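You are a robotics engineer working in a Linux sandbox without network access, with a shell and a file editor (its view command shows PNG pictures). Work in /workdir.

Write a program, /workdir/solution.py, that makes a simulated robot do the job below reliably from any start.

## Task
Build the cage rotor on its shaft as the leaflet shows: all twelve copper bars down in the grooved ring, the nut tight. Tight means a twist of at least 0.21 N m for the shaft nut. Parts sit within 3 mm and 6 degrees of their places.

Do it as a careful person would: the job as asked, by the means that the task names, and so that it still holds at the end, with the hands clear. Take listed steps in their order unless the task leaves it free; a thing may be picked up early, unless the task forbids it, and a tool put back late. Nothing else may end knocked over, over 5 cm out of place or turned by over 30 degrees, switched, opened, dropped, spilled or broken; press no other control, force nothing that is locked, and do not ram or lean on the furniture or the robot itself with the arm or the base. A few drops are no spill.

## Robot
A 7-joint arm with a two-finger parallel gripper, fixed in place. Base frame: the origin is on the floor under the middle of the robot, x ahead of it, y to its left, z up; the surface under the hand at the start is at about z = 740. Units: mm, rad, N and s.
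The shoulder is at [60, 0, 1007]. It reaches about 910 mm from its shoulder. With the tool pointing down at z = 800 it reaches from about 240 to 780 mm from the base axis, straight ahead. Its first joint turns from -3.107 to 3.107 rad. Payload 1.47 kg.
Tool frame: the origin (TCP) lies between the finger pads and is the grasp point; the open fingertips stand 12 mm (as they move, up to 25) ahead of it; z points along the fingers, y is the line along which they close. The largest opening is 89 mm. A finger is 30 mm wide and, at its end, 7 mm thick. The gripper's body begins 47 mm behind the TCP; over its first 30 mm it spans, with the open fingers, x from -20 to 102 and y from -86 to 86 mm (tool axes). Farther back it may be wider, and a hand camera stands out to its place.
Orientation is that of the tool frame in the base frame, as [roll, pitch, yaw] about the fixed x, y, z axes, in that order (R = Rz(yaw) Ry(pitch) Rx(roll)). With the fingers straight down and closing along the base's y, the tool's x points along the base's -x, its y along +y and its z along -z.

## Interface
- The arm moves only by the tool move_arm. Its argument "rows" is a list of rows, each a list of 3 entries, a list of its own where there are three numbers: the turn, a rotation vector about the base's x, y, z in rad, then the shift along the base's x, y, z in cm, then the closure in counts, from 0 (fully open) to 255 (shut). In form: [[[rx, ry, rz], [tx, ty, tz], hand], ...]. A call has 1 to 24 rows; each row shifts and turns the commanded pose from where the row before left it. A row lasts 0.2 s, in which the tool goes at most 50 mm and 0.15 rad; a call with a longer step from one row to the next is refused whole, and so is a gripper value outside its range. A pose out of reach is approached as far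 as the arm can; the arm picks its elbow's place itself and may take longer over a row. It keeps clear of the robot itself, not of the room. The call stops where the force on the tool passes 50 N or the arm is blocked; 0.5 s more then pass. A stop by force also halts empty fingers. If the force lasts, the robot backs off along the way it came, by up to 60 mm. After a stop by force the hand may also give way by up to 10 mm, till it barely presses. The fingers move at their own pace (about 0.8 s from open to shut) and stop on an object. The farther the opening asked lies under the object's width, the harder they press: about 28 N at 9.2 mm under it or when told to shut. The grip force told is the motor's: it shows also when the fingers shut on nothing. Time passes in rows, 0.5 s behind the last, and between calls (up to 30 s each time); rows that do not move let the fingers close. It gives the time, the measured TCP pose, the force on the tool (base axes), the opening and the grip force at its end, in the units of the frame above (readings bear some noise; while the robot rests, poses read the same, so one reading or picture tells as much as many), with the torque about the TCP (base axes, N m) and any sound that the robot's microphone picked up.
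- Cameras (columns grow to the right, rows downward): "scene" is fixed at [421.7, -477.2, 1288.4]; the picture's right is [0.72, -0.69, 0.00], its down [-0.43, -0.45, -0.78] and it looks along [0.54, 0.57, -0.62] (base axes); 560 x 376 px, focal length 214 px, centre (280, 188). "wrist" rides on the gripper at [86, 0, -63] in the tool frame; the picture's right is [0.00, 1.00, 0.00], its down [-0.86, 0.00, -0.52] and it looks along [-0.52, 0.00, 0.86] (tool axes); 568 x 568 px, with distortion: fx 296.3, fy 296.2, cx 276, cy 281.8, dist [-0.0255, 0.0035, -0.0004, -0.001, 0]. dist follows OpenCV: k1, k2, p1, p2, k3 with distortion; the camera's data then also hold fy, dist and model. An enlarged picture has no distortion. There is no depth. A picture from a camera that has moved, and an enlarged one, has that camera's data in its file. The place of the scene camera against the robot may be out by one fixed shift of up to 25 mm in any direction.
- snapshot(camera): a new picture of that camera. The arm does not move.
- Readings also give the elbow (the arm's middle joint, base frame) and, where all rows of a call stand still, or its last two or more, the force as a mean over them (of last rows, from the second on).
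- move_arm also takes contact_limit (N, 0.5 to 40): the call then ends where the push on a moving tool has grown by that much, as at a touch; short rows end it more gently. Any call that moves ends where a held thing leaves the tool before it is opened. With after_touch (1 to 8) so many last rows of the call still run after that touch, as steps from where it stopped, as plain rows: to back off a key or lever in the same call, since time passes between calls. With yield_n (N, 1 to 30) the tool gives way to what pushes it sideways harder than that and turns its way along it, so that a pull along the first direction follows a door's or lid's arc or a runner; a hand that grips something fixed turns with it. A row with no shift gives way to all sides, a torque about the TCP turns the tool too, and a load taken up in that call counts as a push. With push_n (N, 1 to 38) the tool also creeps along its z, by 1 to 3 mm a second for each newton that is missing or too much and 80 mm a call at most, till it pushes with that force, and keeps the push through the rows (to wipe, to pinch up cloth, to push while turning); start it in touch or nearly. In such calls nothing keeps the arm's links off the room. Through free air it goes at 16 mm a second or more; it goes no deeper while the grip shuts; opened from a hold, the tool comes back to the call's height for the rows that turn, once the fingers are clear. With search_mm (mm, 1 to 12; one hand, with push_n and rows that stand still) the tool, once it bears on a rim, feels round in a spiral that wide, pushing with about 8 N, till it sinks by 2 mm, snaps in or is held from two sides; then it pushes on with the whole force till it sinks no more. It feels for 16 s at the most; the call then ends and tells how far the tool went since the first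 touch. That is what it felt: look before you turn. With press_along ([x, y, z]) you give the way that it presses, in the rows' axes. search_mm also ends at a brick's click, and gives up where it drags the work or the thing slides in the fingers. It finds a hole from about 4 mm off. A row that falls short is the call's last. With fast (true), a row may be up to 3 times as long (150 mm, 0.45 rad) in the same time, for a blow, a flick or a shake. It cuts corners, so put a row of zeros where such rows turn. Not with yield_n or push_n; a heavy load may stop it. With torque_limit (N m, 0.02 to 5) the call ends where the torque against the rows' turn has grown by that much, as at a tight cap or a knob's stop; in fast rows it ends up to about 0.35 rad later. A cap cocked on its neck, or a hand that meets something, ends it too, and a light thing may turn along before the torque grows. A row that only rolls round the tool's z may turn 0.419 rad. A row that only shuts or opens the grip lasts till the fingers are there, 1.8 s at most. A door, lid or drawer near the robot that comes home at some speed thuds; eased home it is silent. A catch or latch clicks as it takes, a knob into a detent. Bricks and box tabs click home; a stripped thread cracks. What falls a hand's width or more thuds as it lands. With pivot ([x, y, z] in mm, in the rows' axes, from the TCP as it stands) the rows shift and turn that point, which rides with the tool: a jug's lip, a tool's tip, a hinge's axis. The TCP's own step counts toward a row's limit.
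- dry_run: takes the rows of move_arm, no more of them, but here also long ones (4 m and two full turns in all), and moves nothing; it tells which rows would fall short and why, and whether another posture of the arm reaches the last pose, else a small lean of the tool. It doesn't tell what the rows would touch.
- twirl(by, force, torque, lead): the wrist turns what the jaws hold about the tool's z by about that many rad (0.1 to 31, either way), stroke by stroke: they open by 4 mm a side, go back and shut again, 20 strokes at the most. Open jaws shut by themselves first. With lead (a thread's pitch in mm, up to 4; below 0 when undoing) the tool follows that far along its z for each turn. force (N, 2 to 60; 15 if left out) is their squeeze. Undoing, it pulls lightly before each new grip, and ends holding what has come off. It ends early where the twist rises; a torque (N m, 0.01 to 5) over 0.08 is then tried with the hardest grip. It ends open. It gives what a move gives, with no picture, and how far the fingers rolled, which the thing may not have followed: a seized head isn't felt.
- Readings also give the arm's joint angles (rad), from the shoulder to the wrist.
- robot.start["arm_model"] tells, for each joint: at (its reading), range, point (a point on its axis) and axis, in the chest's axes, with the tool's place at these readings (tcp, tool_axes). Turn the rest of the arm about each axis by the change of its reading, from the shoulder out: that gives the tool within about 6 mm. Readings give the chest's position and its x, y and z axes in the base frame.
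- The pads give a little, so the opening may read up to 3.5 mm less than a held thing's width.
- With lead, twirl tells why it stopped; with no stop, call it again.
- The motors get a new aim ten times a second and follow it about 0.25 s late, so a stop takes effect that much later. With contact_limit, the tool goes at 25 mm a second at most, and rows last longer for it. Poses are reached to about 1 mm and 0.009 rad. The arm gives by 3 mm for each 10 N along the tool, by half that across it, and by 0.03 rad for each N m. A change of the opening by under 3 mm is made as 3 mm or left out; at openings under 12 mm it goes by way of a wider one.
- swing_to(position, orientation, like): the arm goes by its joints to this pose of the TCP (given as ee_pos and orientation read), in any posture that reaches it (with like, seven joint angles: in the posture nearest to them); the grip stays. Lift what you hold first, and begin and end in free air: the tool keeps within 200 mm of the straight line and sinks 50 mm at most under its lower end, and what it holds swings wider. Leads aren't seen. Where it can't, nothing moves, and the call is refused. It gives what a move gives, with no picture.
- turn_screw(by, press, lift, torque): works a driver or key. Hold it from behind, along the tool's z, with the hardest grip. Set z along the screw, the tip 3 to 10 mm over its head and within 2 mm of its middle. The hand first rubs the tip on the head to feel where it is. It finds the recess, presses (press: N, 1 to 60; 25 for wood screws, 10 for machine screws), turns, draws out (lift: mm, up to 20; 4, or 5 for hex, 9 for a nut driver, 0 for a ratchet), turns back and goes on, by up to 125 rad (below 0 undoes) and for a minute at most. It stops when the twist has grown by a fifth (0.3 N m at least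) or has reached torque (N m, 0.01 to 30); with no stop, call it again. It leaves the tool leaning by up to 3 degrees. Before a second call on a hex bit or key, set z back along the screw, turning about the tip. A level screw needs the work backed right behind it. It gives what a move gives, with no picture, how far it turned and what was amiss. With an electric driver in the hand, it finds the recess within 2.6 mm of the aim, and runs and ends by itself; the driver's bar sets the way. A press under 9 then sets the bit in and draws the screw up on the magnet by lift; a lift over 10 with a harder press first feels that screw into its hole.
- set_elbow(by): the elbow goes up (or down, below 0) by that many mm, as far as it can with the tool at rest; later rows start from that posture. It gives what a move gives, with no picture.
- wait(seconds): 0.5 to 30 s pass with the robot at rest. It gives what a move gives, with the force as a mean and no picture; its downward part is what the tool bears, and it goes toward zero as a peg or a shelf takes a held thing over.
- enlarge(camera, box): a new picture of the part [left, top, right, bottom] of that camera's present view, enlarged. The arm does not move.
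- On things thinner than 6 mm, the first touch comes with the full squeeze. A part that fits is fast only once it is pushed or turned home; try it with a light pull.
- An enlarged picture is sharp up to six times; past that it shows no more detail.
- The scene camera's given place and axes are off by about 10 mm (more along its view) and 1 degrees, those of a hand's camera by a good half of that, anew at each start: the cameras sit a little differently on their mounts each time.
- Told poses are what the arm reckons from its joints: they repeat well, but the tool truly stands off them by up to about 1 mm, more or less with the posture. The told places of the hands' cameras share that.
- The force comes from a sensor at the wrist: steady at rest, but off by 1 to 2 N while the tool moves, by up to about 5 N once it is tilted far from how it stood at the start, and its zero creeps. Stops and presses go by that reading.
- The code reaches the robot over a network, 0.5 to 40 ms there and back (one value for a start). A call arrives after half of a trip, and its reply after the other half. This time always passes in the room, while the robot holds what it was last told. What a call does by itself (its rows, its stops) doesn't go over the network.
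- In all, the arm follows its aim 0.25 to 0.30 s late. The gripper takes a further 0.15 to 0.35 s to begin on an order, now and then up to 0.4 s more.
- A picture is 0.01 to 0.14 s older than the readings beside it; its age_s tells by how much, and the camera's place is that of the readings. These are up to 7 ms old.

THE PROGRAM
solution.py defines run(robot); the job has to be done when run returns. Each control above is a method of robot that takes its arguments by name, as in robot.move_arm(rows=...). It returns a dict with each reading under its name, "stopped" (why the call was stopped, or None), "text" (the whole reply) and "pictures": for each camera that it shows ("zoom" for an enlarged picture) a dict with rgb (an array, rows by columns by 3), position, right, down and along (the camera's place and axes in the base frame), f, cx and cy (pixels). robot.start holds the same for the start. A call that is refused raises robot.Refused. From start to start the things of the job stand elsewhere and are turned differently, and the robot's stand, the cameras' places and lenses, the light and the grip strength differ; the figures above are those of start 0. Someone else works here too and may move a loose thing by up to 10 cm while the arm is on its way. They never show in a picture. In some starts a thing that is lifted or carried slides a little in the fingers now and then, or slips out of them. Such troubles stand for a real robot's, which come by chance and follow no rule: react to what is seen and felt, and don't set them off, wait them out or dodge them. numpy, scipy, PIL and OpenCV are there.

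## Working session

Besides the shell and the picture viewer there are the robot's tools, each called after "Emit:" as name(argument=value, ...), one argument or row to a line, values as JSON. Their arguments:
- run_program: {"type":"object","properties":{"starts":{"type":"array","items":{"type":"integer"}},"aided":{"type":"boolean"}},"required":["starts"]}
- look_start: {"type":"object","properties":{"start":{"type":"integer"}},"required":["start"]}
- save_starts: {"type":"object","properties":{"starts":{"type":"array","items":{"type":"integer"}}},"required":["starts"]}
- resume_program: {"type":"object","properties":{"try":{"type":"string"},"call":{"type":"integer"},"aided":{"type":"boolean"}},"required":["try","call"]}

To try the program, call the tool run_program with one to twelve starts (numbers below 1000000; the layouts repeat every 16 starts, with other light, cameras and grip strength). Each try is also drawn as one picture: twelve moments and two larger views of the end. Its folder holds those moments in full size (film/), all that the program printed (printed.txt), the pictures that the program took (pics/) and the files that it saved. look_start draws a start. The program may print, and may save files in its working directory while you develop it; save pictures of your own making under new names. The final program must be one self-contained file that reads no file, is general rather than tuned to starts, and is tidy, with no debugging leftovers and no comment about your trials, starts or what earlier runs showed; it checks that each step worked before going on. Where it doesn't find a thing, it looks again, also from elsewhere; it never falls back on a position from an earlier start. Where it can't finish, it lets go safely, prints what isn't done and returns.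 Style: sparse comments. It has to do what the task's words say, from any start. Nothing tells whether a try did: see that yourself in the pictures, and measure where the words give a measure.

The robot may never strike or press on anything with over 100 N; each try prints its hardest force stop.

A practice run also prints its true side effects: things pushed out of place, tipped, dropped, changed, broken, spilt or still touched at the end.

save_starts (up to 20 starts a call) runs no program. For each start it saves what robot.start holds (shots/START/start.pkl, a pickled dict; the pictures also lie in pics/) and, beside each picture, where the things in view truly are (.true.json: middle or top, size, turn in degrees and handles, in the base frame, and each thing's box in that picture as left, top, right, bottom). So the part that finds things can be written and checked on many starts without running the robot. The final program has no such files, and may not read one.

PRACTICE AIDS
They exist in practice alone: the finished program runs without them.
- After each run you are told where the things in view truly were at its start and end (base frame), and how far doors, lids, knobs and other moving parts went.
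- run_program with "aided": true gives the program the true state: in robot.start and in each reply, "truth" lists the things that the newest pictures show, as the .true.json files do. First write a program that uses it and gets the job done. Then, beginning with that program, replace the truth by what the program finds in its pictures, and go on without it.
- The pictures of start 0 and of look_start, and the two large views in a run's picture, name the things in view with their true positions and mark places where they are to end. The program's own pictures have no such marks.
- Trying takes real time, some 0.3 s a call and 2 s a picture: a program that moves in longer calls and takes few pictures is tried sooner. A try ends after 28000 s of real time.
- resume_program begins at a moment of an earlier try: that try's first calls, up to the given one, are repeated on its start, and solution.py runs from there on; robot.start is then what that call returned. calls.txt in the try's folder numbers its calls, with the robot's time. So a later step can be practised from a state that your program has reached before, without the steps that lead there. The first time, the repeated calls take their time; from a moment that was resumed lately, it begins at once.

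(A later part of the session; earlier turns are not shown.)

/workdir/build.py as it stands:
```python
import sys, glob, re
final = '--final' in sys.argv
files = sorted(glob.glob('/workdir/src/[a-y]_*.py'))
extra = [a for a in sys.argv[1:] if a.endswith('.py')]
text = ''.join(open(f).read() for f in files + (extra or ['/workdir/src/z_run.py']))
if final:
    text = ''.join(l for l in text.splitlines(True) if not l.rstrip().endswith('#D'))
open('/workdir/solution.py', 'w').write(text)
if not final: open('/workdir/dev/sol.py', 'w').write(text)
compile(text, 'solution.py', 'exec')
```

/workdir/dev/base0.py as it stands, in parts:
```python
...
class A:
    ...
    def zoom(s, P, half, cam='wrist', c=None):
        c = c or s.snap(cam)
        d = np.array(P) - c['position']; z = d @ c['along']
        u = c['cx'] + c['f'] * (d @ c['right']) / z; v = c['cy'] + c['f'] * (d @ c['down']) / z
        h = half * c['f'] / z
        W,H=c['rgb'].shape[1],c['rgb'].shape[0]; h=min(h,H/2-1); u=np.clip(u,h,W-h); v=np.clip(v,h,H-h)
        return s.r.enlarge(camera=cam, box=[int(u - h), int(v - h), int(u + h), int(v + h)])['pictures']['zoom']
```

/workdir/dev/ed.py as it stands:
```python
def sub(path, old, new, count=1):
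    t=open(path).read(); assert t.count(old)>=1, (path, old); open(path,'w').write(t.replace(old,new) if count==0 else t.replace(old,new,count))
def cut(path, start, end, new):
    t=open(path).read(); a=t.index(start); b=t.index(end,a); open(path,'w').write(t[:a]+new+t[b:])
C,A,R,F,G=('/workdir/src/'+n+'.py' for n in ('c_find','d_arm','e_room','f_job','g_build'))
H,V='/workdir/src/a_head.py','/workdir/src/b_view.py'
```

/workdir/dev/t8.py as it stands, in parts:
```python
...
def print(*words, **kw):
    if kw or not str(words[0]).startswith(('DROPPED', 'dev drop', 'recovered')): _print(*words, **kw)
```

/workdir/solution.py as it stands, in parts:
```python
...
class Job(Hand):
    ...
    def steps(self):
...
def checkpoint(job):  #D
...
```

Emit:
run_program(
  starts=[44,45,46,47,48,49,50,51,52,53,54,55],
)

```text
start 44: the program ran to its end; ended at 758 s after 414 calls; force stops 0; side effects: none; picture: runs/026_start44/film.png
truly, at the start (base frame, mm): grooved end ring middle [427.0, -212.0, 745.0], turned 159.0 degrees; lamination pack middle [673.0, -229.0, 747.0], turned -101.0 degrees; lamination pack middle [435.0, 52.0, 747.0], turned 148.0 degrees; lamination pack middle [523.0, -11.0, 747.0], turned 4.0 degrees; lamination pack middle [634.0, 206.0, 747.0], turned 91.0 degrees; copper bar middle [541.0, -321.0, 783.0], turned -104.0 degrees; copper bar middle [533.0, -352.0, 783.0], turned -104.0 degrees; copper bar middle [526.0, -383.0, 783.0], turned -104.0 degrees; copper bar middle [518.0, -414.0, 783.0], turned -104.0 degrees; copper bar middle [511.0, -445.0, 783.0], turned -104.0 degrees; copper bar middle [503.0, -476.0, 783.0], turned -104.0 degrees; copper bar middle [584.0, -331.0, 783.0], turned -104.0 degrees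; copper bar middle [576.0, -363.0, 783.0], turned -104.0 degrees; copper bar middle [568.0, -394.0, 783.0], turned -104.0 degrees; copper bar middle [561.0, -425.0, 783.0], turned -104.0 degrees; copper bar middle [553.0, -456.0, 783.0], turned -104.0 degrees
truly, at the end (base frame, mm): grooved end ring middle [574.0, -180.0, 789.0], turned 170.0 degrees; lamination pack middle [575.0, -180.0, 843.0], turned -91.0 degrees; lamination pack middle [575.0, -180.0, 801.0], turned -91.0 degrees; lamination pack middle [575.0, -180.0, 815.0], turned -91.0 degrees; lamination pack middle [575.0, -180.0, 829.0], turned -91.0 degrees; copper bar middle [564.0, -199.0, 825.0], turned -108.0 degrees; copper bar middle [575.0, -203.0, 825.0], turned -102.0 degrees; copper bar middle [597.0, -180.0, 825.0], turned -99.0 degrees; copper bar middle [587.0, -161.0, 825.0], turned -112.0 degrees; copper bar middle [586.0, -200.0, 825.0], turned -69.0 degrees; copper bar middle [594.0, -191.0, 825.0], turned -104.0 degrees; copper bar middle [595.0, -169.0, 825.0], turned -104.0 degrees; copper bar middle [575.0, -158.0, 825.0], turned -103.0 degrees; copper bar middle [564.0, -160.0, 825.0], turned -97.0 degrees; copper bar middle [556.0, -169.0, 825.0], turned -85.0 degrees; drilled end ring middle [575.0, -180.0, 855.0], turned 59.0 degrees
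The rotor is built and the nut is tight.

start 45: the program ran to its end; ended at 805 s after 435 calls; force stops 0; side effects: none; picture: runs/026_start45/film.png
truly, at the start (base frame, mm): grooved end ring middle [407.0, 194.0, 745.0], turned 150.0 degrees; lamination pack middle [701.0, 42.0, 747.0], turned 179.0 degrees; lamination pack middle [588.0, 207.0, 747.0], turned 49.0 degrees; lamination pack middle [577.0, 39.0, 747.0], turned -15.0 degrees; lamination pack middle [407.0, 105.0, 747.0], turned -81.0 degrees; copper bar middle [543.0, -227.0, 783.0], turned -82.0 degrees; copper bar middle [547.0, -259.0, 783.0], turned -82.0 degrees; copper bar middle [552.0, -291.0, 783.0], turned -82.0 degrees; copper bar middle [556.0, -322.0, 783.0], turned -82.0 degrees; copper bar middle [561.0, -354.0, 783.0], turned -82.0 degrees; copper bar middle [566.0, -386.0, 783.0], turned -82.0 degrees; copper bar middle [586.0, -221.0, 783.0], turned -82.0 degrees; copper bar middle [591.0, -253.0, 783.0], turned -82.0 degrees; copper bar middle [595.0, -284.0, 783.0], turned -82.0 degrees; copper bar middle [600.0, -316.0, 783.0], turned -82.0 degrees; copper bar middle [605.0, -348.0, 783.0], turned -82.0 degrees
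truly, at the end (base frame, mm): grooved end ring middle [525.0, -81.0, 789.0], turned 111.0 degrees; lamination pack middle [525.0, -80.0, 843.0], turned -90.0 degrees; lamination pack middle [525.0, -80.0, 829.0], turned -90.0 degrees; lamination pack middle [525.0, -80.0, 815.0], turned -90.0 degrees; lamination pack middle [525.0, -80.0, 801.0], turned -90.0 degrees; copper bar middle [503.0, -80.0, 825.0], turned -80.0 degrees; copper bar middle [505.0, -92.0, 825.0], turned -91.0 degrees; copper bar middle [525.0, -103.0, 825.0], turned -76.0 degrees; copper bar middle [545.0, -92.0, 825.0], turned -111.0 degrees; copper bar middle [545.0, -69.0, 825.0], turned -73.0 degrees; copper bar middle [525.0, -58.0, 825.0], turned -74.0 degrees; copper bar middle [514.0, -100.0, 825.0], turned -111.0 degrees; copper bar middle [536.0, -100.0, 825.0], turned -67.0 degrees; copper bar middle [548.0, -80.0, 825.0], turned -78.0 degrees; copper bar middle [536.0, -60.0, 825.0], turned -87.0 degrees; drilled end ring middle [525.0, -80.0, 855.0], turned 29.0 degrees
the lamination pack is not where it was; looking again
The rotor is built and the nut is tight.

start 46: the program ran to its end; ended at 929 s after 513 calls; force stops 0; side effects: none; picture: runs/026_start46/film.png
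truly, at the start (base frame, mm): grooved end ring middle [331.0, -185.0, 745.0], turned -133.0 degrees; lamination pack middle [430.0, -145.0, 747.0], turned -32.0 degrees; lamination pack middle [773.0, 141.0, 747.0], turned 154.0 degrees; lamination pack middle [446.0, 48.0, 747.0], turned 165.0 degrees; lamination pack middle [619.0, -172.0, 747.0], turned 68.0 degrees; copper bar middle [488.0, -285.0, 783.0], turned -88.0 degrees; copper bar middle [489.0, -317.0, 783.0], turned -88.0 degrees; copper bar middle [490.0, -349.0, 783.0], turned -88.0 degrees; copper bar middle [491.0, -381.0, 783.0], turned -88.0 degrees; copper bar middle [493.0, -413.0, 783.0], turned -88.0 degrees; copper bar middle [494.0, -445.0, 783.0], turned -88.0 degrees; copper bar middle [532.0, -284.0, 783.0], turned -88.0 degrees; copper bar middle [533.0, -316.0, 783.0], turned -88.0 degrees; copper bar middle [534.0, -348.0, 783.0], turned -88.0 degrees; copper bar middle [535.0, -380.0, 783.0], turned -88.0 degrees; copper bar middle [537.0, -412.0, 783.0], turned -88.0 degrees
truly, at the end (base frame, mm): grooved end ring middle [525.0, -180.0, 789.0], turned -73.0 degrees; lamination pack middle [525.0, -180.0, 815.0], turned -90.0 degrees; lamination pack middle [525.0, -180.0, 843.0], turned -90.0 degrees; lamination pack middle [525.0, -180.0, 801.0], turned -90.0 degrees; lamination pack middle [525.0, -180.0, 829.0], turned -90.0 degrees; copper bar middle [503.0, -180.0, 825.0], turned -78.0 degrees; copper bar middle [505.0, -192.0, 825.0], turned -66.0 degrees; copper bar middle [525.0, -203.0, 825.0], turned -79.0 degrees; copper bar middle [545.0, -192.0, 825.0], turned -112.0 degrees; copper bar middle [545.0, -169.0, 825.0], turned -93.0 degrees; copper bar middle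 [525.0, -158.0, 825.0], turned -81.0 degrees; copper bar middle [514.0, -200.0, 825.0], turned -110.0 degrees; copper bar middle [536.0, -200.0, 825.0], turned -68.0 degrees; copper bar middle [548.0, -180.0, 825.0], turned -21.0 degrees; copper bar middle [537.0, -160.0, 825.0], turned -86.0 degrees; copper bar middle [514.0, -161.0, 825.0], turned -93.0 degrees
the lamination pack has left the hand; looking again
the lamination pack has left the hand; looking again
the copper bar has left the hand; looking again
the spacer collar is not where it was; looking again
The rotor is built and the nut is tight.

start 47: the program ran to its end; ended at 795 s after 447 calls; force stops 0; side effects: none; picture: runs/026_start47/film.png
truly, at the start (base frame, mm): grooved end ring middle [581.0, -73.0, 745.0], turned -134.0 degrees; lamination pack middle [441.0, 137.0, 747.0], turned -122.0 degrees; lamination pack middle [630.0, 146.0, 747.0], turned 112.0 degrees; lamination pack middle [676.0, -68.0, 747.0], turned 16.0 degrees; lamination pack middle [824.0, -16.0, 747.0], turned -150.0 degrees; copper bar middle [463.0, -298.0, 783.0], turned -56.0 degrees; copper bar middle [480.0, -325.0, 783.0], turned -56.0 degrees; copper bar middle [498.0, -351.0, 783.0], turned -56.0 degrees; copper bar middle [516.0, -378.0, 783.0], turned -56.0 degrees; copper bar middle [534.0, -405.0, 783.0], turned -56.0 degrees; copper bar middle [551.0, -431.0, 783.0], turned -56.0 degrees; copper bar middle [499.0, -274.0, 783.0], turned -56.0 degrees; copper bar middle [517.0, -300.0, 783.0], turned -56.0 degrees; copper bar middle [535.0, -327.0, 783.0], turned -56.0 degrees; copper bar middle [553.0, -354.0, 783.0], turned -56.0 degrees; copper bar middle [570.0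, -380.0, 783.0], turned -56.0 degrees
truly, at the end (base frame, mm): grooved end ring middle [625.0, -230.0, 789.0], turned -148.0 degrees; lamination pack middle [625.0, -230.0, 801.0], turned -90.0 degrees; lamination pack middle [625.0, -230.0, 815.0], turned -90.0 degrees; lamination pack middle [625.0, -230.0, 829.0], turned -90.0 degrees; lamination pack middle [625.0, -230.0, 843.0], turned -90.0 degrees; copper bar middle [603.0, -230.0, 825.0], turned -57.0 degrees; copper bar middle [614.0, -250.0, 825.0], turned -51.0 degrees; copper bar middle [637.0, -249.0, 825.0], turned -48.0 degrees; copper bar middle [647.0, -230.0, 825.0], turned -74.0 degrees; copper bar middle [636.0, -211.0, 825.0], turned -66.0 degrees; copper bar middle [613.0, -210.0, 825.0], turned -46.0 degrees; copper bar middle [605.0, -241.0, 825.0], turned -52.0 degrees; copper bar middle [625.0, -252.0, 825.0], turned -79.0 degrees; copper bar middle [644.0, -241.0, 825.0], turned -66.0 degrees; copper bar middle [644.0, -219.0, 825.0], turned -46.0 degrees; copper bar middle [625.0, -207.0, 825.0], turned -56.0 degrees
The rotor is built and the nut is tight.

start 48: the program ran to its end; ended at 851 s after 450 calls; force stops 0; side effects: none; picture: runs/026_start48/film.png
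truly, at the start (base frame, mm): grooved end ring middle [659.0, 48.0, 745.0], turned -156.0 degrees; lamination pack middle [847.0, 275.0, 747.0], turned -41.0 degrees; lamination pack middle [567.0, 151.0, 747.0], turned -30.0 degrees; lamination pack middle [698.0, 235.0, 747.0], turned -113.0 degrees; lamination pack middle [837.0, -74.0, 747.0], turned 176.0 degrees; copper bar middle [603.0, -218.0, 783.0], turned -82.0 degrees; copper bar middle [608.0, -249.0, 783.0], turned -82.0 degrees; copper bar middle [612.0, -281.0, 783.0], turned -82.0 degrees; copper bar middle [616.0, -313.0, 783.0], turned -82.0 degrees; copper bar middle [621.0, -345.0, 783.0], turned -82.0 degrees; copper bar middle [625.0, -376.0, 783.0], turned -82.0 degrees; copper bar middle [647.0, -212.0, 783.0], turned -82.0 degrees; copper bar middle [651.0, -244.0, 783.0], turned -82.0 degrees; copper bar middle [656.0, -275.0, 783.0], turned -82.0 degrees; copper bar middle [660.0, -307.0, 783.0], turned -82.0 degrees; copper bar middle [664.0, -339.0, 783.0], turned -82.0 degrees
truly, at the end (base frame, mm): grooved end ring middle [675.0, -81.0, 789.0], turned -169.0 degrees; lamination pack middle [675.0, -80.0, 843.0], turned -91.0 degrees; lamination pack middle [675.0, -80.0, 801.0], turned -90.0 degrees; lamination pack middle [675.0, -80.0, 815.0], turned -91.0 degrees; lamination pack middle [675.0, -80.0, 829.0], turned -91.0 degrees; copper bar middle [664.0, -100.0, 825.0], turned -104.0 degrees; copper bar middle [686.0, -100.0, 825.0], turned -71.0 degrees; copper bar middle [695.0, -69.0, 825.0], turned -88.0 degrees; copper bar middle [675.0, -58.0, 825.0], turned -79.0 degrees; copper bar middle [675.0, -103.0, 825.0], turned -78.0 degrees; copper bar middle [695.0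, -91.0, 825.0], turned -111.0 degrees; copper bar middle [698.0, -80.0, 825.0], turned -79.0 degrees; copper bar middle [686.0, -61.0, 825.0], turned -87.0 degrees; copper bar middle [664.0, -61.0, 825.0], turned -72.0 degrees; copper bar middle [655.0, -69.0, 825.0], turned -68.0 degrees; drilled end ring middle [675.0, -81.0, 855.0], turned 29.0 degrees
The rotor is built and the nut is tight.

start 49: the program ran to its end; ended at 939 s after 453 calls; force stops 0; side effects: none; picture: runs/026_start49/film.png
truly, at the start (base frame, mm): grooved end ring middle [720.0, -151.0, 745.0], turned -46.0 degrees; lamination pack middle [637.0, 152.0, 747.0], turned -76.0 degrees; lamination pack middle [639.0, -32.0, 747.0], turned 33.0 degrees; lamination pack middle [503.0, -26.0, 747.0], turned -84.0 degrees; lamination pack middle [729.0, 243.0, 747.0], turned 98.0 degrees; copper bar middle [597.0, -255.0, 783.0], turned -122.0 degrees; copper bar middle [580.0, -282.0, 783.0], turned -122.0 degrees; copper bar middle [563.0, -309.0, 783.0], turned -122.0 degrees; copper bar middle [546.0, -336.0, 783.0], turned -122.0 degrees; copper bar middle [528.0, -363.0, 783.0], turned -122.0 degrees; copper bar middle [511.0, -390.0, 783.0], turned -122.0 degrees; copper bar middle [634.0, -278.0, 783.0], turned -122.0 degrees; copper bar middle [617.0, -305.0, 783.0], turned -122.0 degrees; copper bar middle [600.0, -332.0, 783.0], turned -122.0 degrees; copper bar middle [583.0, -360.0, 783.0], turned -122.0 degrees; copper bar middle [566.0, -387.0, 783.0], turned -122.0 degrees
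truly, at the end (base frame, mm): grooved end ring middle [625.0, -131.0, 789.0], turned -47.0 degrees; lamination pack middle [625.0, -130.0, 829.0], turned -91.0 degrees; lamination pack middle [625.0, -130.0, 815.0], turned -91.0 degrees; lamination pack middle [625.0, -130.0, 801.0], turned -91.0 degrees; lamination pack middle [625.0, -130.0, 843.0], turned -91.0 degrees; copper bar middle [636.0, -150.0, 825.0], turned -112.0 degrees; copper bar middle [613.0, -150.0, 825.0], turned -131.0 degrees; copper bar middle [605.0, -141.0, 825.0], turned -142.0 degrees; copper bar middle [625.0, -153.0, 825.0], turned -94.0 degrees; copper bar middle [645.0, -142.0, 825.0], turned -139.0 degrees; copper bar middle [614.0, -111.0, 825.0], turned -113.0 degrees; copper bar middle [636.0, -111.0, 825.0], turned -121.0 degrees; copper bar middle [647.0, -131.0, 825.0], turned -133.0 degrees; copper bar middle [644.0, -119.0, 825.0], turned -113.0 degrees; copper bar middle [625.0, -108.0, 825.0], turned -125.0 degrees; drilled end ring middle [625.0, -131.0, 855.0], turned 149.0 degrees
The rotor is built and the nut is tight.

start 50: the program ran to its end; ended at 785 s after 413 calls; force stops 0; side effects: none; picture: runs/026_start50/film.png
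truly, at the start (base frame, mm): grooved end ring middle [746.0, 155.0, 745.0], turned 16.0 degrees; lamination pack middle [733.0, -69.0, 747.0], turned 97.0 degrees; lamination pack middle [547.0, 320.0, 747.0], turned 122.0 degrees; lamination pack middle [680.0, 36.0, 747.0], turned 13.0 degrees; lamination pack middle [800.0, 279.0, 747.0], turned -119.0 degrees; copper bar middle [590.0, -165.0, 783.0], turned -100.0 degrees; copper bar middle [584.0, -197.0, 783.0], turned -100.0 degrees; copper bar middle [578.0, -228.0, 783.0], turned -100.0 degrees; copper bar middle [572.0, -260.0, 783.0], turned -100.0 degrees; copper bar middle [567.0, -291.0, 783.0], turned -100.0 degrees; copper bar middle [561.0, -322.0, 783.0], turned -100.0 degrees; copper bar middle [633.0, -173.0, 783.0], turned -100.0 degrees; copper bar middle [627.0, -205.0, 783.0], turned -100.0 degrees; copper bar middle [621.0, -236.0, 783.0], turned -100.0 degrees; copper bar middle [616.0, -268.0, 783.0], turned -100.0 degrees; copper bar middle [610.0, -299.0, 783.0], turned -100.0 degrees
truly, at the end (base frame, mm): grooved end ring middle [575.0, -81.0, 789.0], turned -5.0 degrees; lamination pack middle [575.0, -80.0, 829.0], turned -91.0 degrees; lamination pack middle [575.0, -80.0, 801.0], turned -91.0 degrees; lamination pack middle [575.0, -80.0, 815.0], turned -91.0 degrees; lamination pack middle [575.0, -80.0, 843.0], turned -91.0 degrees; copper bar middle [552.0, -80.0, 825.0], turned -147.0 degrees; copper bar middle [555.0, -92.0, 825.0], turned -66.0 degrees; copper bar middle [564.0, -100.0, 825.0], turned -111.0 degrees; copper bar middle [575.0, -103.0, 825.0], turned -101.0 degrees; copper bar middle [586.0, -100.0, 825.0], turned -71.0 degrees; copper bar middle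 [594.0, -92.0, 825.0], turned -99.0 degrees; copper bar middle [598.0, -81.0, 825.0], turned -101.0 degrees; copper bar middle [595.0, -70.0, 825.0], turned -90.0 degrees; copper bar middle [586.0, -61.0, 825.0], turned -103.0 degrees; copper bar middle [575.0, -58.0, 825.0], turned -104.0 degrees; drilled end ring middle [575.0, -80.0, 855.0], turned 119.0 degrees
The rotor is built and the nut is tight.

start 51: the program ran to its end; ended at 875 s after 494 calls; force stops 0; side effects: none; picture: runs/026_start51/film.png
truly, at the start (base frame, mm): grooved end ring middle [598.0, 57.0, 745.0], turned 73.0 degrees; lamination pack middle [450.0, -25.0, 747.0], turned 101.0 degrees; lamination pack middle [821.0, 171.0, 747.0], turned 82.0 degrees; lamination pack middle [720.0, -48.0, 747.0], turned 45.0 degrees; lamination pack middle [692.0, 330.0, 747.0], turned -38.0 degrees; copper bar middle [573.0, -205.0, 783.0], turned -98.0 degrees; copper bar middle [569.0, -236.0, 783.0], turned -98.0 degrees; copper bar middle [564.0, -268.0, 783.0], turned -98.0 degrees; copper bar middle [560.0, -300.0, 783.0], turned -98.0 degrees; copper bar middle [556.0, -331.0, 783.0], turned -98.0 degrees; copper bar middle [552.0, -363.0, 783.0], turned -98.0 degrees; copper bar middle [616.0, -210.0, 783.0], turned -98.0 degrees; copper bar middle [612.0, -242.0, 783.0], turned -98.0 degrees; copper bar middle [608.0, -274.0, 783.0], turned -98.0 degrees; copper bar middle [604.0, -305.0, 783.0], turned -98.0 degrees; copper bar middle [600.0, -337.0, 783.0], turned -98.0 degrees
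truly, at the end (base frame, mm): grooved end ring middle [575.0, -81.0, 789.0], turned 58.0 degrees; lamination pack middle [575.0, -80.0, 801.0], turned -90.0 degrees; lamination pack middle [575.0, -80.0, 843.0], turned -90.0 degrees; lamination pack middle [575.0, -80.0, 815.0], turned -90.0 degrees; lamination pack middle [575.0, -80.0, 829.0], turned -90.0 degrees; copper bar middle [552.0, -80.0, 825.0], turned -101.0 degrees; copper bar middle [556.0, -91.0, 825.0], turned -70.0 degrees; copper bar middle [564.0, -100.0, 825.0], turned -108.0 degrees; copper bar middle [575.0, -102.0, 825.0], turned -100.0 degrees; copper bar middle [594.0, -91.0, 825.0], turned -106.0 degrees; copper bar middle [594.0, -69.0, 825.0], turned -97.0 degrees; copper bar middle [586.0, -100.0, 825.0], turned -71.0 degrees; copper bar middle [598.0, -80.0, 825.0], turned -101.0 degrees; copper bar middle [586.0, -61.0, 825.0], turned -105.0 degrees; copper bar middle [575.0, -58.0, 825.0], turned -103.0 degrees; copper bar middle [556.0, -69.0, 825.0], turned -63.0 degrees
the lamination pack has left the hand; looking again
the lamination pack has left the hand; looking again
the lamination pack has left the hand; looking again
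The rotor is built and the nut is tight.

start 52: the program ran to its end; ended at 771 s after 419 calls; force stops 0; side effects: none; picture: runs/026_start52/film.png
truly, at the start (base frame, mm): grooved end ring middle [667.0, -93.0, 745.0], turned 140.0 degrees; lamination pack middle [516.0, 69.0, 747.0], turned -89.0 degrees; lamination pack middle [662.0, 72.0, 747.0], turned 124.0 degrees; lamination pack middle [842.0, 245.0, 747.0], turned -57.0 degrees; lamination pack middle [619.0, 220.0, 747.0], turned -12.0 degrees; copper bar middle [482.0, -224.0, 783.0], turned -78.0 degrees; copper bar middle [489.0, -256.0, 783.0], turned -78.0 degrees; copper bar middle [496.0, -287.0, 783.0], turned -78.0 degrees; copper bar middle [503.0, -318.0, 783.0], turned -78.0 degrees; copper bar middle [509.0, -349.0, 783.0], turned -78.0 degrees; copper bar middle [525.0, -215.0, 783.0], turned -78.0 degrees; copper bar middle [532.0, -246.0, 783.0], turned -78.0 degrees; copper bar middle [539.0, -278.0, 783.0], turned -78.0 degrees; copper bar middle [546.0, -309.0, 783.0], turned -78.0 degrees; copper bar middle [552.0, -340.0, 783.0], turned -78.0 degrees; copper bar middle [559.0, -371.0, 783.0], turned -78.0 degrees
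truly, at the end (base frame, mm): grooved end ring middle [575.0, -81.0, 789.0], turned 136.0 degrees; lamination pack middle [575.0, -80.0, 801.0], turned -91.0 degrees; lamination pack middle [575.0, -80.0, 829.0], turned -92.0 degrees; lamination pack middle [575.0, -80.0, 843.0], turned -92.0 degrees; lamination pack middle [575.0, -80.0, 815.0], turned -92.0 degrees; copper bar middle [553.0, -80.0, 825.0], turned -80.0 degrees; copper bar middle [555.0, -91.0, 825.0], turned -72.0 degrees; copper bar middle [575.0, -103.0, 825.0], turned -79.0 degrees; copper bar middle [594.0, -92.0, 825.0], turned -111.0 degrees; copper bar middle [595.0, -70.0, 825.0], turned -70.0 degrees; copper bar middle [563.0, -100.0, 825.0], turned -111.0 degrees; copper bar middle [586.0, -100.0, 825.0], turned -70.0 degrees; copper bar middle [598.0, -81.0, 825.0], turned -78.0 degrees; copper bar middle [587.0, -61.0, 825.0], turned -87.0 degrees; copper bar middle [565.0, -61.0, 825.0], turned -70.0 degrees; copper bar middle [555.0, -69.0, 825.0], turned -39.0 degrees
The rotor is built and the nut is tight.

start 53: the program ran to its end; ended at 799 s after 447 calls; force stops 0; side effects: none; picture: runs/026_start53/film.png
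truly, at the start (base frame, mm): grooved end ring middle [420.0, -259.0, 745.0], turned -129.0 degrees; lamination pack middle [589.0, -49.0, 747.0], turned 86.0 degrees; lamination pack middle [395.0, 121.0, 747.0], turned 35.0 degrees; lamination pack middle [692.0, -275.0, 747.0], turned 98.0 degrees; lamination pack middle [692.0, -39.0, 747.0], turned -89.0 degrees; copper bar middle [539.0, -314.0, 783.0], turned -82.0 degrees; copper bar middle [543.0, -346.0, 783.0], turned -82.0 degrees; copper bar middle [548.0, -377.0, 783.0], turned -82.0 degrees; copper bar middle [552.0, -409.0, 783.0], turned -82.0 degrees; copper bar middle [557.0, -441.0, 783.0], turned -82.0 degrees; copper bar middle [582.0, -308.0, 783.0], turned -82.0 degrees; copper bar middle [587.0, -339.0, 783.0], turned -82.0 degrees; copper bar middle [591.0, -371.0, 783.0], turned -82.0 degrees; copper bar middle [596.0, -403.0, 783.0], turned -82.0 degrees; copper bar middle [600.0, -434.0, 783.0], turned -82.0 degrees; copper bar middle [605.0, -466.0, 783.0], turned -82.0 degrees
truly, at the end (base frame, mm): grooved end ring middle [575.0, -181.0, 789.0], turned -112.0 degrees; lamination pack middle [575.0, -180.0, 815.0], turned -89.0 degrees; lamination pack middle [575.0, -180.0, 801.0], turned -89.0 degrees; lamination pack middle [575.0, -180.0, 843.0], turned -89.0 degrees; lamination pack middle [575.0, -180.0, 829.0], turned -89.0 degrees; copper bar middle [575.0, -203.0, 825.0], turned -76.0 degrees; copper bar middle [595.0, -191.0, 825.0], turned -108.0 degrees; copper bar middle [594.0, -169.0, 825.0], turned -92.0 degrees; copper bar middle [574.0, -157.0, 825.0], turned -78.0 degrees; copper bar middle [564.0, -200.0, 825.0], turned -109.0 degrees; copper bar middle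 [586.0, -200.0, 825.0], turned -66.0 degrees; copper bar middle [597.0, -180.0, 825.0], turned -78.0 degrees; copper bar middle [586.0, -160.0, 825.0], turned -86.0 degrees; copper bar middle [563.0, -161.0, 825.0], turned -96.0 degrees; copper bar middle [555.0, -169.0, 825.0], turned -68.0 degrees; drilled end ring middle [575.0, -180.0, 855.0], turned 31.0 degrees
something is in the way of the lamination pack; looking again
The rotor is built and the nut is tight.

start 54: the program ran to its end; ended at 749 s after 408 calls; force stops 0; side effects: none; picture: runs/026_start54/film.png
truly, at the start (base frame, mm): grooved end ring middle [563.0, 268.0, 745.0], turned -24.0 degrees; lamination pack middle [358.0, 240.0, 747.0], turned 143.0 degrees; lamination pack middle [393.0, 350.0, 747.0], turned -165.0 degrees; lamination pack middle [699.0, -7.0, 747.0], turned 120.0 degrees; lamination pack middle [518.0, 64.0, 747.0], turned -102.0 degrees; copper bar middle [550.0, -154.0, 783.0], turned -63.0 degrees; copper bar middle [565.0, -183.0, 783.0], turned -63.0 degrees; copper bar middle [579.0, -211.0, 783.0], turned -63.0 degrees; copper bar middle [593.0, -240.0, 783.0], turned -63.0 degrees; copper bar middle [608.0, -269.0, 783.0], turned -63.0 degrees; copper bar middle [622.0, -297.0, 783.0], turned -63.0 degrees; copper bar middle [590.0, -134.0, 783.0], turned -63.0 degrees; copper bar middle [604.0, -163.0, 783.0], turned -63.0 degrees; copper bar middle [618.0, -192.0, 783.0], turned -63.0 degrees; copper bar middle [633.0, -220.0, 783.0], turned -63.0 degrees; copper bar middle [647.0, -249.0, 783.0], turned -63.0 degrees
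truly, at the end (base frame, mm): grooved end ring middle [575.0, -30.0, 789.0], turned -55.0 degrees; lamination pack middle [575.0, -30.0, 801.0], turned -91.0 degrees; lamination pack middle [575.0, -30.0, 829.0], turned -90.0 degrees; lamination pack middle [575.0, -30.0, 843.0], turned -90.0 degrees; lamination pack middle [575.0, -30.0, 815.0], turned -90.0 degrees; copper bar middle [552.0, -30.0, 825.0], turned -52.0 degrees; copper bar middle [555.0, -41.0, 825.0], turned -73.0 degrees; copper bar middle [575.0, -52.0, 825.0], turned -79.0 degrees; copper bar middle [594.0, -41.0, 825.0], turned -50.0 degrees; copper bar middle [594.0, -19.0, 825.0], turned -73.0 degrees; copper bar middle [575.0, -8.0, 825.0], turned -57.0 degrees; copper bar middle [563.0, -50.0, 825.0], turned -42.0 degrees; copper bar middle [586.0, -50.0, 825.0], turned -68.0 degrees; copper bar middle [598.0, -30.0, 825.0], turned -74.0 degrees; copper bar middle [586.0, -10.0, 825.0], turned -64.0 degrees; copper bar middle [555.0, -19.0, 825.0], turned -42.0 degrees
The rotor is built and the nut is tight.

start 55: the program ran to its end; ended at 737 s after 413 calls; force stops 0; side effects: none; picture: runs/026_start55/film.png
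truly, at the start (base frame, mm): grooved end ring middle [527.0, 38.0, 745.0], turned -99.0 degrees; lamination pack middle [621.0, -102.0, 747.0], turned -163.0 degrees; lamination pack middle [362.0, 144.0, 747.0], turned -116.0 degrees; lamination pack middle [659.0, 106.0, 747.0], turned -152.0 degrees; lamination pack middle [326.0, -105.0, 747.0], turned 23.0 degrees; copper bar middle [517.0, -298.0, 783.0], turned -85.0 degrees; copper bar middle [520.0, -330.0, 783.0], turned -85.0 degrees; copper bar middle [523.0, -362.0, 783.0], turned -85.0 degrees; copper bar middle [526.0, -394.0, 783.0], turned -85.0 degrees; copper bar middle [528.0, -426.0, 783.0], turned -85.0 degrees; copper bar middle [531.0, -458.0, 783.0], turned -85.0 degrees; copper bar middle [561.0, -295.0, 783.0], turned -85.0 degrees; copper bar middle [564.0, -326.0, 783.0], turned -85.0 degrees; copper bar middle [567.0, -358.0, 783.0], turned -85.0 degrees; copper bar middle [569.0, -390.0, 783.0], turned -85.0 degrees; copper bar middle [572.0, -422.0, 783.0], turned -85.0 degrees
truly, at the end (base frame, mm): grooved end ring middle [525.0, -180.0, 789.0], turned -125.0 degrees; lamination pack middle [525.0, -180.0, 829.0], turned -91.0 degrees; lamination pack middle [525.0, -180.0, 815.0], turned -91.0 degrees; lamination pack middle [525.0, -180.0, 843.0], turned -91.0 degrees; lamination pack middle [525.0, -180.0, 801.0], turned -91.0 degrees; copper bar middle [502.0, -180.0, 825.0], turned -79.0 degrees; copper bar middle [505.0, -191.0, 825.0], turned -69.0 degrees; copper bar middle [525.0, -203.0, 825.0], turned -79.0 degrees; copper bar middle [544.0, -191.0, 825.0], turned -120.0 degrees; copper bar middle [545.0, -169.0, 825.0], turned -94.0 degrees; copper bar middle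 [525.0, -158.0, 825.0], turned -77.0 degrees; copper bar middle [513.0, -200.0, 825.0], turned -109.0 degrees; copper bar middle [536.0, -200.0, 825.0], turned -70.0 degrees; copper bar middle [547.0, -180.0, 825.0], turned -77.0 degrees; copper bar middle [536.0, -161.0, 825.0], turned -86.0 degrees; copper bar middle [514.0, -161.0, 825.0], turned -96.0 degrees
The rotor is built and the nut is tight.
```

```bash
cd /workdir; ls runs/026_start44 runs/026_start44/film | tr '\n' ' ' | cut -c1-900; echo; cat > dev/ends.py <<'E'
import sys,glob,cv2,numpy as np
ims=[]
for d in sorted(glob.glob(f'/workdir/runs/{sys.argv[1]}_start*'),key=lambda d:int(d.split('start')[-1])):
    f=sorted(glob.glob(d+'/pics/*zoom.png'),key=lambda f:int(f.split('/')[-1].split('_')[0]))[-2]
    im=cv2.resize(cv2.imread(f),(360,360),interpolation=cv2.INTER_AREA); cv2.putText(im,d.split('_')[-1],(4,18),0,0.6,(0,255,255),2); ims.append(im)
while len(ims)%4: ims.append(np.zeros_like(ims[0]))
cv2.imwrite('/tmp/ends.png',np.vstack([np.hstack(ims[i:i+4]) for i in range(0,len(ims),4)]))
E
python3 dev/ends.py 026; for d in runs/026_start*; do echo -n "$d bars max "; grep "bar in hole" $d/log.txt | awk '{print $6}' | sort -n | tail -1 | tr '\n' ' '; echo -n " nut "; grep "on shaft shaft nut" $d/log.txt | tail -1 | cut -c19-60 | tr '\n' ' '; grep twirl $d/log.txt | grep -o "twist at the wrist rose\|crack" | wc -l; done
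```

```text
runs/026_start44: calls.txt film film.png log.txt pics printed.txt solution.py state_0.pkl state_104.pkl state_123.pkl state_139.pkl state_155.pkl state_171.pkl state_187.pkl state_203.pkl state_219.pkl state_235.pkl state_25.pkl state_251.pkl state_267.pkl state_287.pkl state_303.pkl state_319.pkl state_335.pkl state_363.pkl state_379.pkl state_49.pkl state_67.pkl state_85.pkl  runs/026_start44/film: 00_0s.png 01_29s.png 02_68s.png 03_95s.png 04_123s.png 05_161s.png 06_215s.png 07_270s.png 08_337s.png 09_417s.png 10_547s.png 11_758s.png 

runs/026_start44 bars max 0.706  nut  0.912 [0.53 0.08 0.92] 0.0 2
runs/026_start45 bars max 1.422  nut  0.935 [-0.19 -0.04  0.29] 0.0 3
runs/026_start46 bars max 38.268  nut  0.97 [ 0.09 -0.05  1.12] 0.0 2
runs/026_start47 bars max 1.212  nut  0.973 [-0.11 -0.07  0.66] 0.0 3
runs/026_start48 bars max 1.173  nut  0.969 [-0.21  0.08  0.48] 0.0 2
runs/026_start49 bars max 1.079  nut  0.963 [0.22 0.42 0.72] 0.0 2
runs/026_start50 bars max 1.343  nut  0.95 [-0.27 -0.12  0.15] 0.0 3
runs/026_start51 bars max 1.088  nut  0.97 [-0.26 -0.1   0.73] -0.0 2
runs/026_start52 bars max 1.369  nut  0.921 [ 0.37 -0.05  1.12] 0.0 2
runs/026_start53 bars max 1.205  nut  0.974 [-0.01  0.05  0.38] 0.0 2
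runs/026_start54 bars max 2.026  nut  0.948 [ 0.43 -0.09  1.2 ] 0.0 2
runs/026_start55 bars max 1.346  nut  0.878 [0.03 0.12 0.61] 0.0 2
```

View /tmp/ends.png

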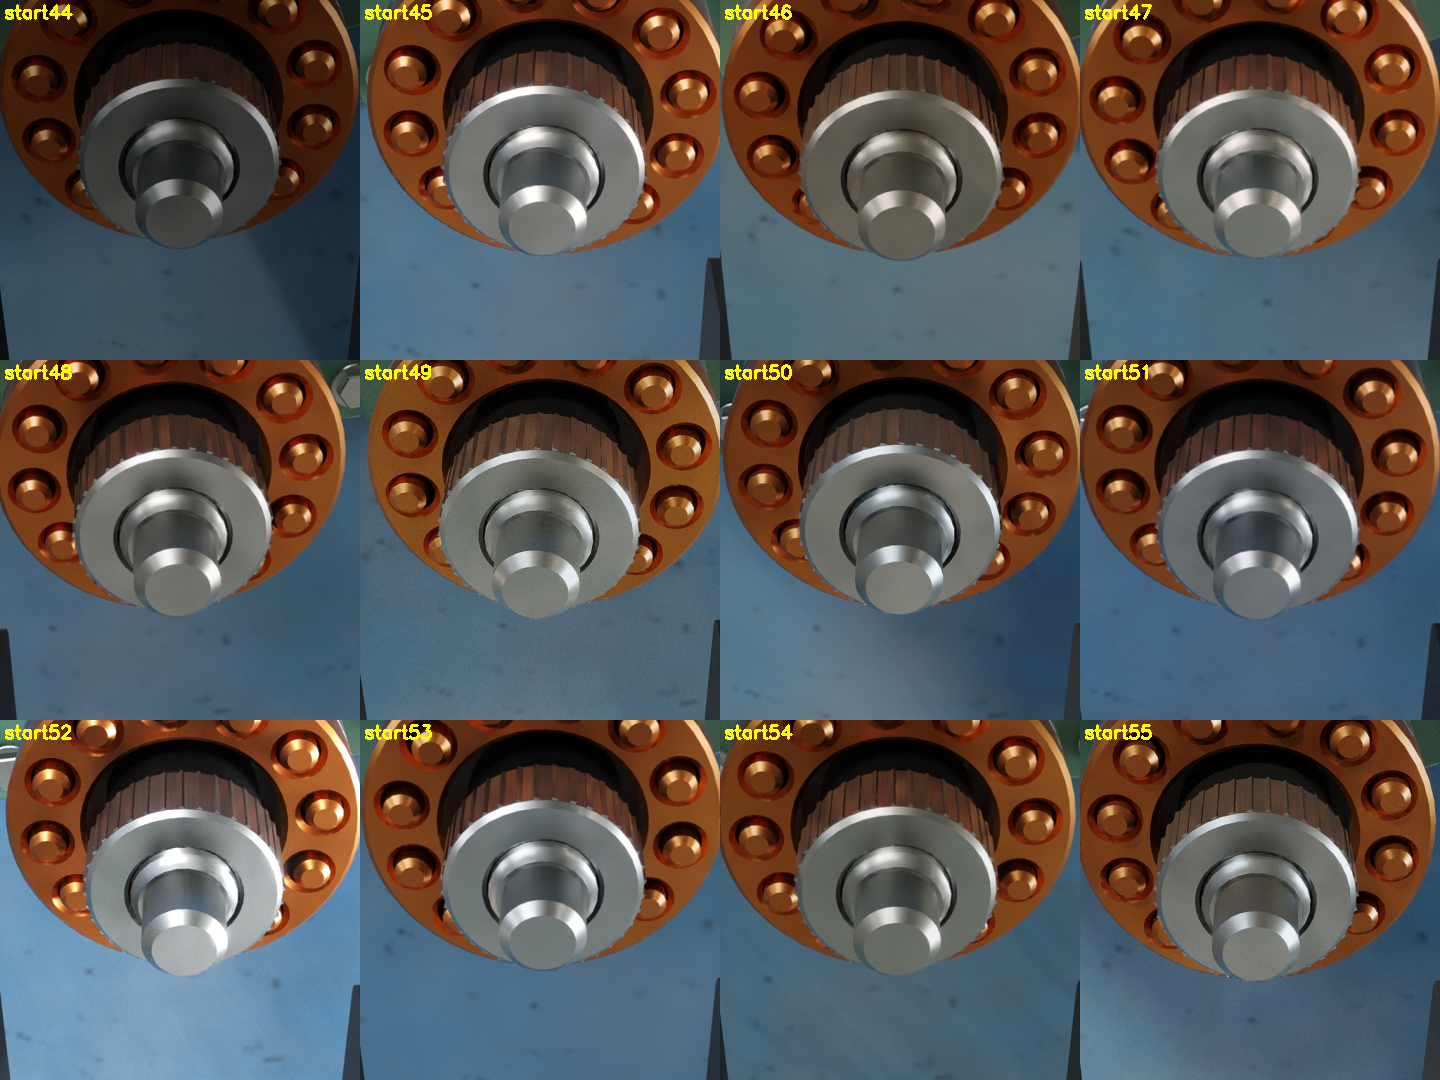

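```bash
cd /workdir && grep -B3 -A3 "bar in hole.* 38.268" runs/026_start46/log.txt | grep -v "^  #" | cut -c1-150; echo; grep -B7 -A3 "in the way" runs/026_start53/log.txt | cut -c1-200; echo; grep -A12 "in the way" runs/026_start53/log.txt | tail -1 | cut -c1-100;  grep "^rack" runs/026_start53/log.txt | cut -c75-420; echo; grep twirl runs/026_start49/log.txt | cut -c1-200; grep twirl runs/026_start44/log.txt | cut -c1-200;  python3 dev/stat.py 026 | tail -15
```

```text
bar in hole 6 0.108 -2.094
bar in hole 6 0.181 38.268

  #106 t168 mv [ 689.81 -275.64  853.2    -0.69    0.      0.  ] err [ 1.49 -0.16 -0.7 ] J [-0.3  0.9 -0.1  1.   0.1  1.2  0.2] F [-0.2  0.4  0.1] op 74.5 0.0
  #107 pic drift [ 0.93  0.31 -0.71  0.01  0.39  0.19]
flat lamination pack [ 691.66 -274.45  746.85] [ 1.86  1.19 -0.15] 0.944
   keyway [6.04 0.99 0.81]
grasp lamination pack 1.232 39.311 [ 691.66 -274.45  763.2    -0.69   -0.     -0.  ] 74
  #108 t170 mv [ 691.66 -274.45  813.2    -0.69    0.      0.  ] err [ 0.34 -0.95  0.  ] J [-0.3  1.  -0.1  1.1  0.1  1.1  0.2] F [-0.4  0.5  0.3] op 74.5 0.0
  #109 t172 mv [ 691.66 -274.45  763.2    -0.69    0.      0.  ] err [2.54 0.15 6.2 ] J [-0.3  1.  -0.1  1.1  0.1  1.   0.2] F [-0.8 -0.1  1.7] op 74.5 0.1 stopped in row 11: the force on the tool cha
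LOST something is in the way of the lamination pack
  #110 t174 mv [ 691.66 -274.45  918.13   -0.69    0.      0.  ] err [ 2.54  0.45 -0.23] J [-0.3  0.9 -0.1  0.9  0.1  1.4  0.2] F [ 0.1  0.6 -0.1] op 74.5 0.0
  #111 t176 mv [ 355.48 -238.94 1100.     -0.68   -0.39   -0.48] err [ 1.92 -0.26 -1.4 ] J [-0.4 -0.8 -0.2  2.6 -0.3  0.8  0.2] F [ 0.1 -0.6 -0.7] op 88.8 0.1
  #112 pic drift [ 1.48  0.11 -1.6   0.64  0.13 -1.74]

  #121 pic drift [ 0.09 -0.07 -0.   -0.01  0.03  0.  ]
e [('drill', [771.8, -162.2], 1.0), ('groov', [418.1, -259.6], 1.0), ('lamin', [588.8, -49.3], 0.97), ('lamin', [691.4, -38.7], 0.96), ('lamin', [394.8, 120.9], 0.94), ('lamin', [689.8, -275.6], 0.94), ('shaft', [404.6, -348.8], 1.0), ('space', [451.7, -578.8], 0.98)]
e [('drill', [768.8, -161.8], 1.0), ('lamin', [753.0, -246.2], 0.96), ('shaft', [404.0, -347.8], 1.0), ('space', [452.0, -579.3], 0.98)]

  #395 twirl 24 611.2 [ 624.6  -130.2   897.2    -3.03   -0.     -0.01] 18.5 None : 7 []
  #403 twirl 24 685.6 [ 624.3  -130.3   893.2    -3.56   -0.     -0.01] 19.024 None : 7 []
  #412 twirl 7.249 729.5 [ 624.5 -130.   891.7   -1.2    0.    -0. ] 7.243 None : 4 []
  #420 twirl 9.957 787.1 [ 624.7  -130.1   892.7     1.48    0.01   -0.  ] 5.463 the twist at the wrist rose to the torque asked for : 6
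  #428 twirl 3 805.9 [ 624.4  -130.3   891.5    -3.22   -0.     -0.  ] 3.002 None : 2 []
  #430 twirl 4 834.7 [ 624.5  -130.1   890.7    -0.93    0.     -0.  ] 3.997 None : 3 []
  #438 twirl 3 852.4 [ 624.4  -130.4   891.3    -3.23    0.     -0.  ] 3.002 None : 2 []
  #440 twirl 4 883.6 [ 623.2  -130.6   890.6    -3.15   -0.      0.  ] 3.997 None : 3 []
  #448 twirl 3 911.0 [ 624.6  -130.3   891.5    -3.22    0.      0.  ] 3.002 None : 3 []
  #450 twirl 4 936.2 [ 624.7  -130.2   890.9    -0.12    0.      0.  ] 0.628 the twist at the wrist rose to the torque asked for : 2
  #385 twirl 24 612.6 [ 574.6  -180.2   896.4    -3.57   -0.01   -0.02] 19.024 None : 7 []
  #393 twirl 24 688.8 [ 575.1  -180.8   893.7    -3.59    0.     -0.  ] 19.024 None : 7 []
  #401 twirl 10.644 713.7 [ 575.4  -181.2   892.9    -0.71    0.     -0.  ] 0.297 the twist at the wrist rose to the torque asked for : 2
  #409 twirl 3 731.5 [ 576.   -180.2   891.2    -3.34   -0.     -0.  ] 3.002 None : 2 []
  #411 twirl 4 754.6 [ 575.8  -180.6   891.6     0.02   -0.     -0.  ] 0.122 the twist at the wrist rose to the torque asked for : 2
survey lamin 59 median 0.96 0.93@51:36 0.93@54:36 0.93@55:36 0.94@44:36 0.94@45:36 0.94@46:36
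survey shaft 21 median 1.0 1.0@44:36 1.0@45:207 1.0@45:36 1.0@46:204 1.0@46:254 1.0@46:36
survey space 21 median 0.98 0.93@44:36 0.94@48:36 0.95@45:36 0.95@47:36 0.96@51:116 0.97@45:207
026_start44 TOUCH 1 UNWIND 2 SLIDE 0 setdown 1 hunt 0 LOST [] t 758
026_start45 TOUCH 3 UNWIND 1 SLIDE 0 setdown 1 hunt 0 LOST ['the lamination pack is not where it was'] t 805
026_start46 TOUCH 0 UNWIND 2 SLIDE 3 setdown 1 hunt 1 LOST ['the lamination pack has left the hand', 'the lamination pack has left the hand', 'the copper bar has left the hand', 'the spacer collar is not where it was'] t 929
026_start47 TOUCH 1 UNWIND 1 SLIDE 0 setdown 4 hunt 0 LOST [] t 795
026_start48 TOUCH 3 UNWIND 1 SLIDE 0 setdown 4 hunt 0 LOST [] t 851
026_start49 TOUCH 0 UNWIND 1 SLIDE 2 setdown 2 hunt 0 LOST [] t 940
026_start50 TOUCH 0 UNWIND 2 SLIDE 0 setdown 1 hunt 0 LOST [] t 785
026_start51 TOUCH 0 UNWIND 2 SLIDE 0 setdown 2 hunt 0 LOST ['the lamination pack has left the hand', 'the lamination pack has left the hand', 'the lamination pack has left the hand'] t 875
026_start52 TOUCH 0 UNWIND 1 SLIDE 1 setdown 2 hunt 0 LOST [] t 771
026_start53 TOUCH 1 UNWIND 2 SLIDE 1 setdown 2 hunt 0 LOST ['something is in the way of the lamination pack'] t 799
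026_start54 TOUCH 0 UNWIND 1 SLIDE 0 setdown 1 hunt 0 LOST [] t 749
026_start55 TOUCH 2 UNWIND 1 SLIDE 0 setdown 1 hunt 0 LOST [] t 737
```

```bash
cd /workdir && python3 build.py --final && wc solution.py && python3 - <<'E'
import ast,re,collections
t=open('solution.py').read(); tree=ast.parse(t)
words=collections.Counter(re.findall(r'[A-Za-z_]\w*',t))
defs=set()
for n in ast.walk(tree):
    if isinstance(n,(ast.FunctionDef,ast.ClassDef)): defs.add(n.name)
for n in tree.body:
    if isinstance(n,ast.Assign):
        for x in ast.walk(n.targets[0]):
            if isinstance(x,ast.Name): defs.add(x.id)
    if isinstance(n,(ast.Import,ast.ImportFrom)):
        for a in n.names: defs.add(a.asname or a.name)
print('once:',[d for d in defs if words[d]<2])
for f in ast.walk(tree):
    if isinstance(f,ast.FunctionDef):
        st={x.id for x in ast.walk(f) if isinstance(x,ast.Name) and isinstance(x.ctx,ast.Store)}|{a.arg for a in f.args.args}
        ld={x.id for x in ast.walk(f) if isinstance(x,ast.Name) and isinstance(x.ctx,ast.Load)}
        u=st-ld-{'_','self'}
        if u: print(f.name,u)
attrs=collections.defaultdict(set)
for x in ast.walk(tree):
    if isinstance(x,ast.Attribute): attrs[x.attr].add(type(x.ctx).__name__)
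print('stored only:',[a for a,c in attrs.items() if c=={'Store'}])
import builtins
names={x.id for x in ast.walk(tree) if isinstance(x,ast.Name) and isinstance(x.ctx,ast.Load)}
bound={x.id for x in ast.walk(tree) if isinstance(x,ast.Name) and isinstance(x.ctx,ast.Store)}|defs|{x.arg for x in ast.walk(tree) if isinstance(x,ast.arg)}|{x.name for x in ast.walk(tree) if isinstance(x,ast.ExceptHandler)}
print('undefined:',names-bound-set(dir(builtins)))
print('long lines',sum(len(l)>130 for l in t.split('\n')), 'triple blank', '\n\n\n\n' in t)
E
grep -n "open(\|pickle\|DEBUG\|log(\|truth\|#D\|sleep" solution.py; grep -n "#" solution.py | grep -v "^[0-9]*:# ---" | cut -c1-160; tail -32 solution.py; ruff --version 2>/dev/null
```

```text
 1979 11307 93799 solution.py
once: ['run']
rack_shape {'eye'}
calibrate {'mount'}
stored only: []
undefined: set()
long lines 5 triple blank False
524:    return np.log(uneven / np.median(uneven)) + 4 * np.array(edges)
667:    shine = np.log((face_colour(view, thing.kind, thing.pose)[1] + 5) / (0.6 * around[1] + 5))
20:# The fixture, as heights over the floor.
43:    gap: float = 2.0  # from its underside up to the fingertips
253:# A shape maps the eye's place, in the thing's own frame, to the curves seen from there.
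254:# A curve is an array of points with their tangents.
1153:PAST_SHAFT = np.radians(36)  # at this tilt the shaft passes between the palm and the camera
1215:    # ------------------------------------------------------------ moving
1283:    # ------------------------------------------------------------ looking round
1369:    # ------------------------------------------------------------ looking closely
1427:    # ------------------------------------------------------------ taking and putting down
1615:    # ------------------------------------------------------------ bars in the rack
1664:    # ------------------------------------------------------------ feeding parts in
1726:    # ------------------------------------------------------------ rings
1807:    # ------------------------------------------------------------ bars
1893:    # ------------------------------------------------------------ the nut
1935:    # ------------------------------------------------------------ the whole
        yield 'the drilled ring', lambda: self.mount(DRILLED, STACK_TOP, STACK_TOP + 8)
        yield 'the collar', lambda: self.mount(COLLAR, STACK_TOP, STACK_TOP + 6)
        yield 'setting the nut on', lambda: self.mount(NUT, NUT_START, NUT_START + 3)
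        yield 'tightening the nut', self.tighten

    def put_away(self):
        """Leaves the hand empty and clear; with no free spot, what it holds is lowered till it rests."""
        with contextlib.suppress(Failed, self.robot.Refused):
            if self.held:
                self.rise_to(SHAFT_TOP + 8)
                self.set_down()
        with contextlib.suppress(Failed, self.robot.Refused):
            if self.held:
                self.feel(np.r_[self.arm.aim[:2], TABLE, self.arm.aim[3:]], limit=4)
                self.let_go()
        with contextlib.suppress(Failed, self.robot.Refused):
            self.rise_to(SHAFT_TOP + 60)

    def build(self):
        steps = list(self.steps())
        try:
            for _, step in steps[self.done:]:
                step()
                self.done += 1
            print('The rotor is built and the nut is tight.')
        except Exception as trouble:
            print(f'Stopped: {trouble}. Not done: {", ".join(name for name, _ in steps[self.done:])}.')
        self.put_away()


def run(robot):
    Job(robot).build()
```

```bash
cd /workdir && python3 - <<'E'
import sys; sys.path.insert(0,'dev')
from ed import *
sub(G,"""            for _, step in steps[self.done:]:
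                checkpoint(self)  #D
""","""            for _, step in steps:
                if [s for _, s in steps].index(step) < self.done and step != self.add_bar or step == self.add_bar and not self.empty: continue  #D
                checkpoint(self)  #D
""")
E
awk 'length>128{print FILENAME": "FNR": "length}' src/*.py | head -0; python3 build.py --final; awk 'length>130{print FNR": "$0}' solution.py
```

```text
1437:         for yaw in azimuth(thing.place) + np.arange(-2.8, 2.81, 0.14) if level else bearing(thing.pose[:, 2]) + np.array([0, np.pi]):
1465:                         cost = detour + later + 20 * self.bench.balks_at(q) + 0.6 * abs(q[3] - azimuth(q)) + 2 * (slack < 10) + max(0, 8 - room)
1522:         if not all(map(reachable, way)) or norm((thing.place + shift - SHOULDER)[:2]) > max(700, norm((thing.place - SHOULDER)[:2])):
1534:         merit, q, shift = max(((self.merit_of_drag(thing, *way), *way) for way in self.drags(thing)), key=lambda option: option[0])
1648:         index = min(bench.stock, key=lambda i: (bench.balks_near(bench.rack_hole(i), 16), norm((bench.rack_hole(i) - SHOULDER)[:2])))
```

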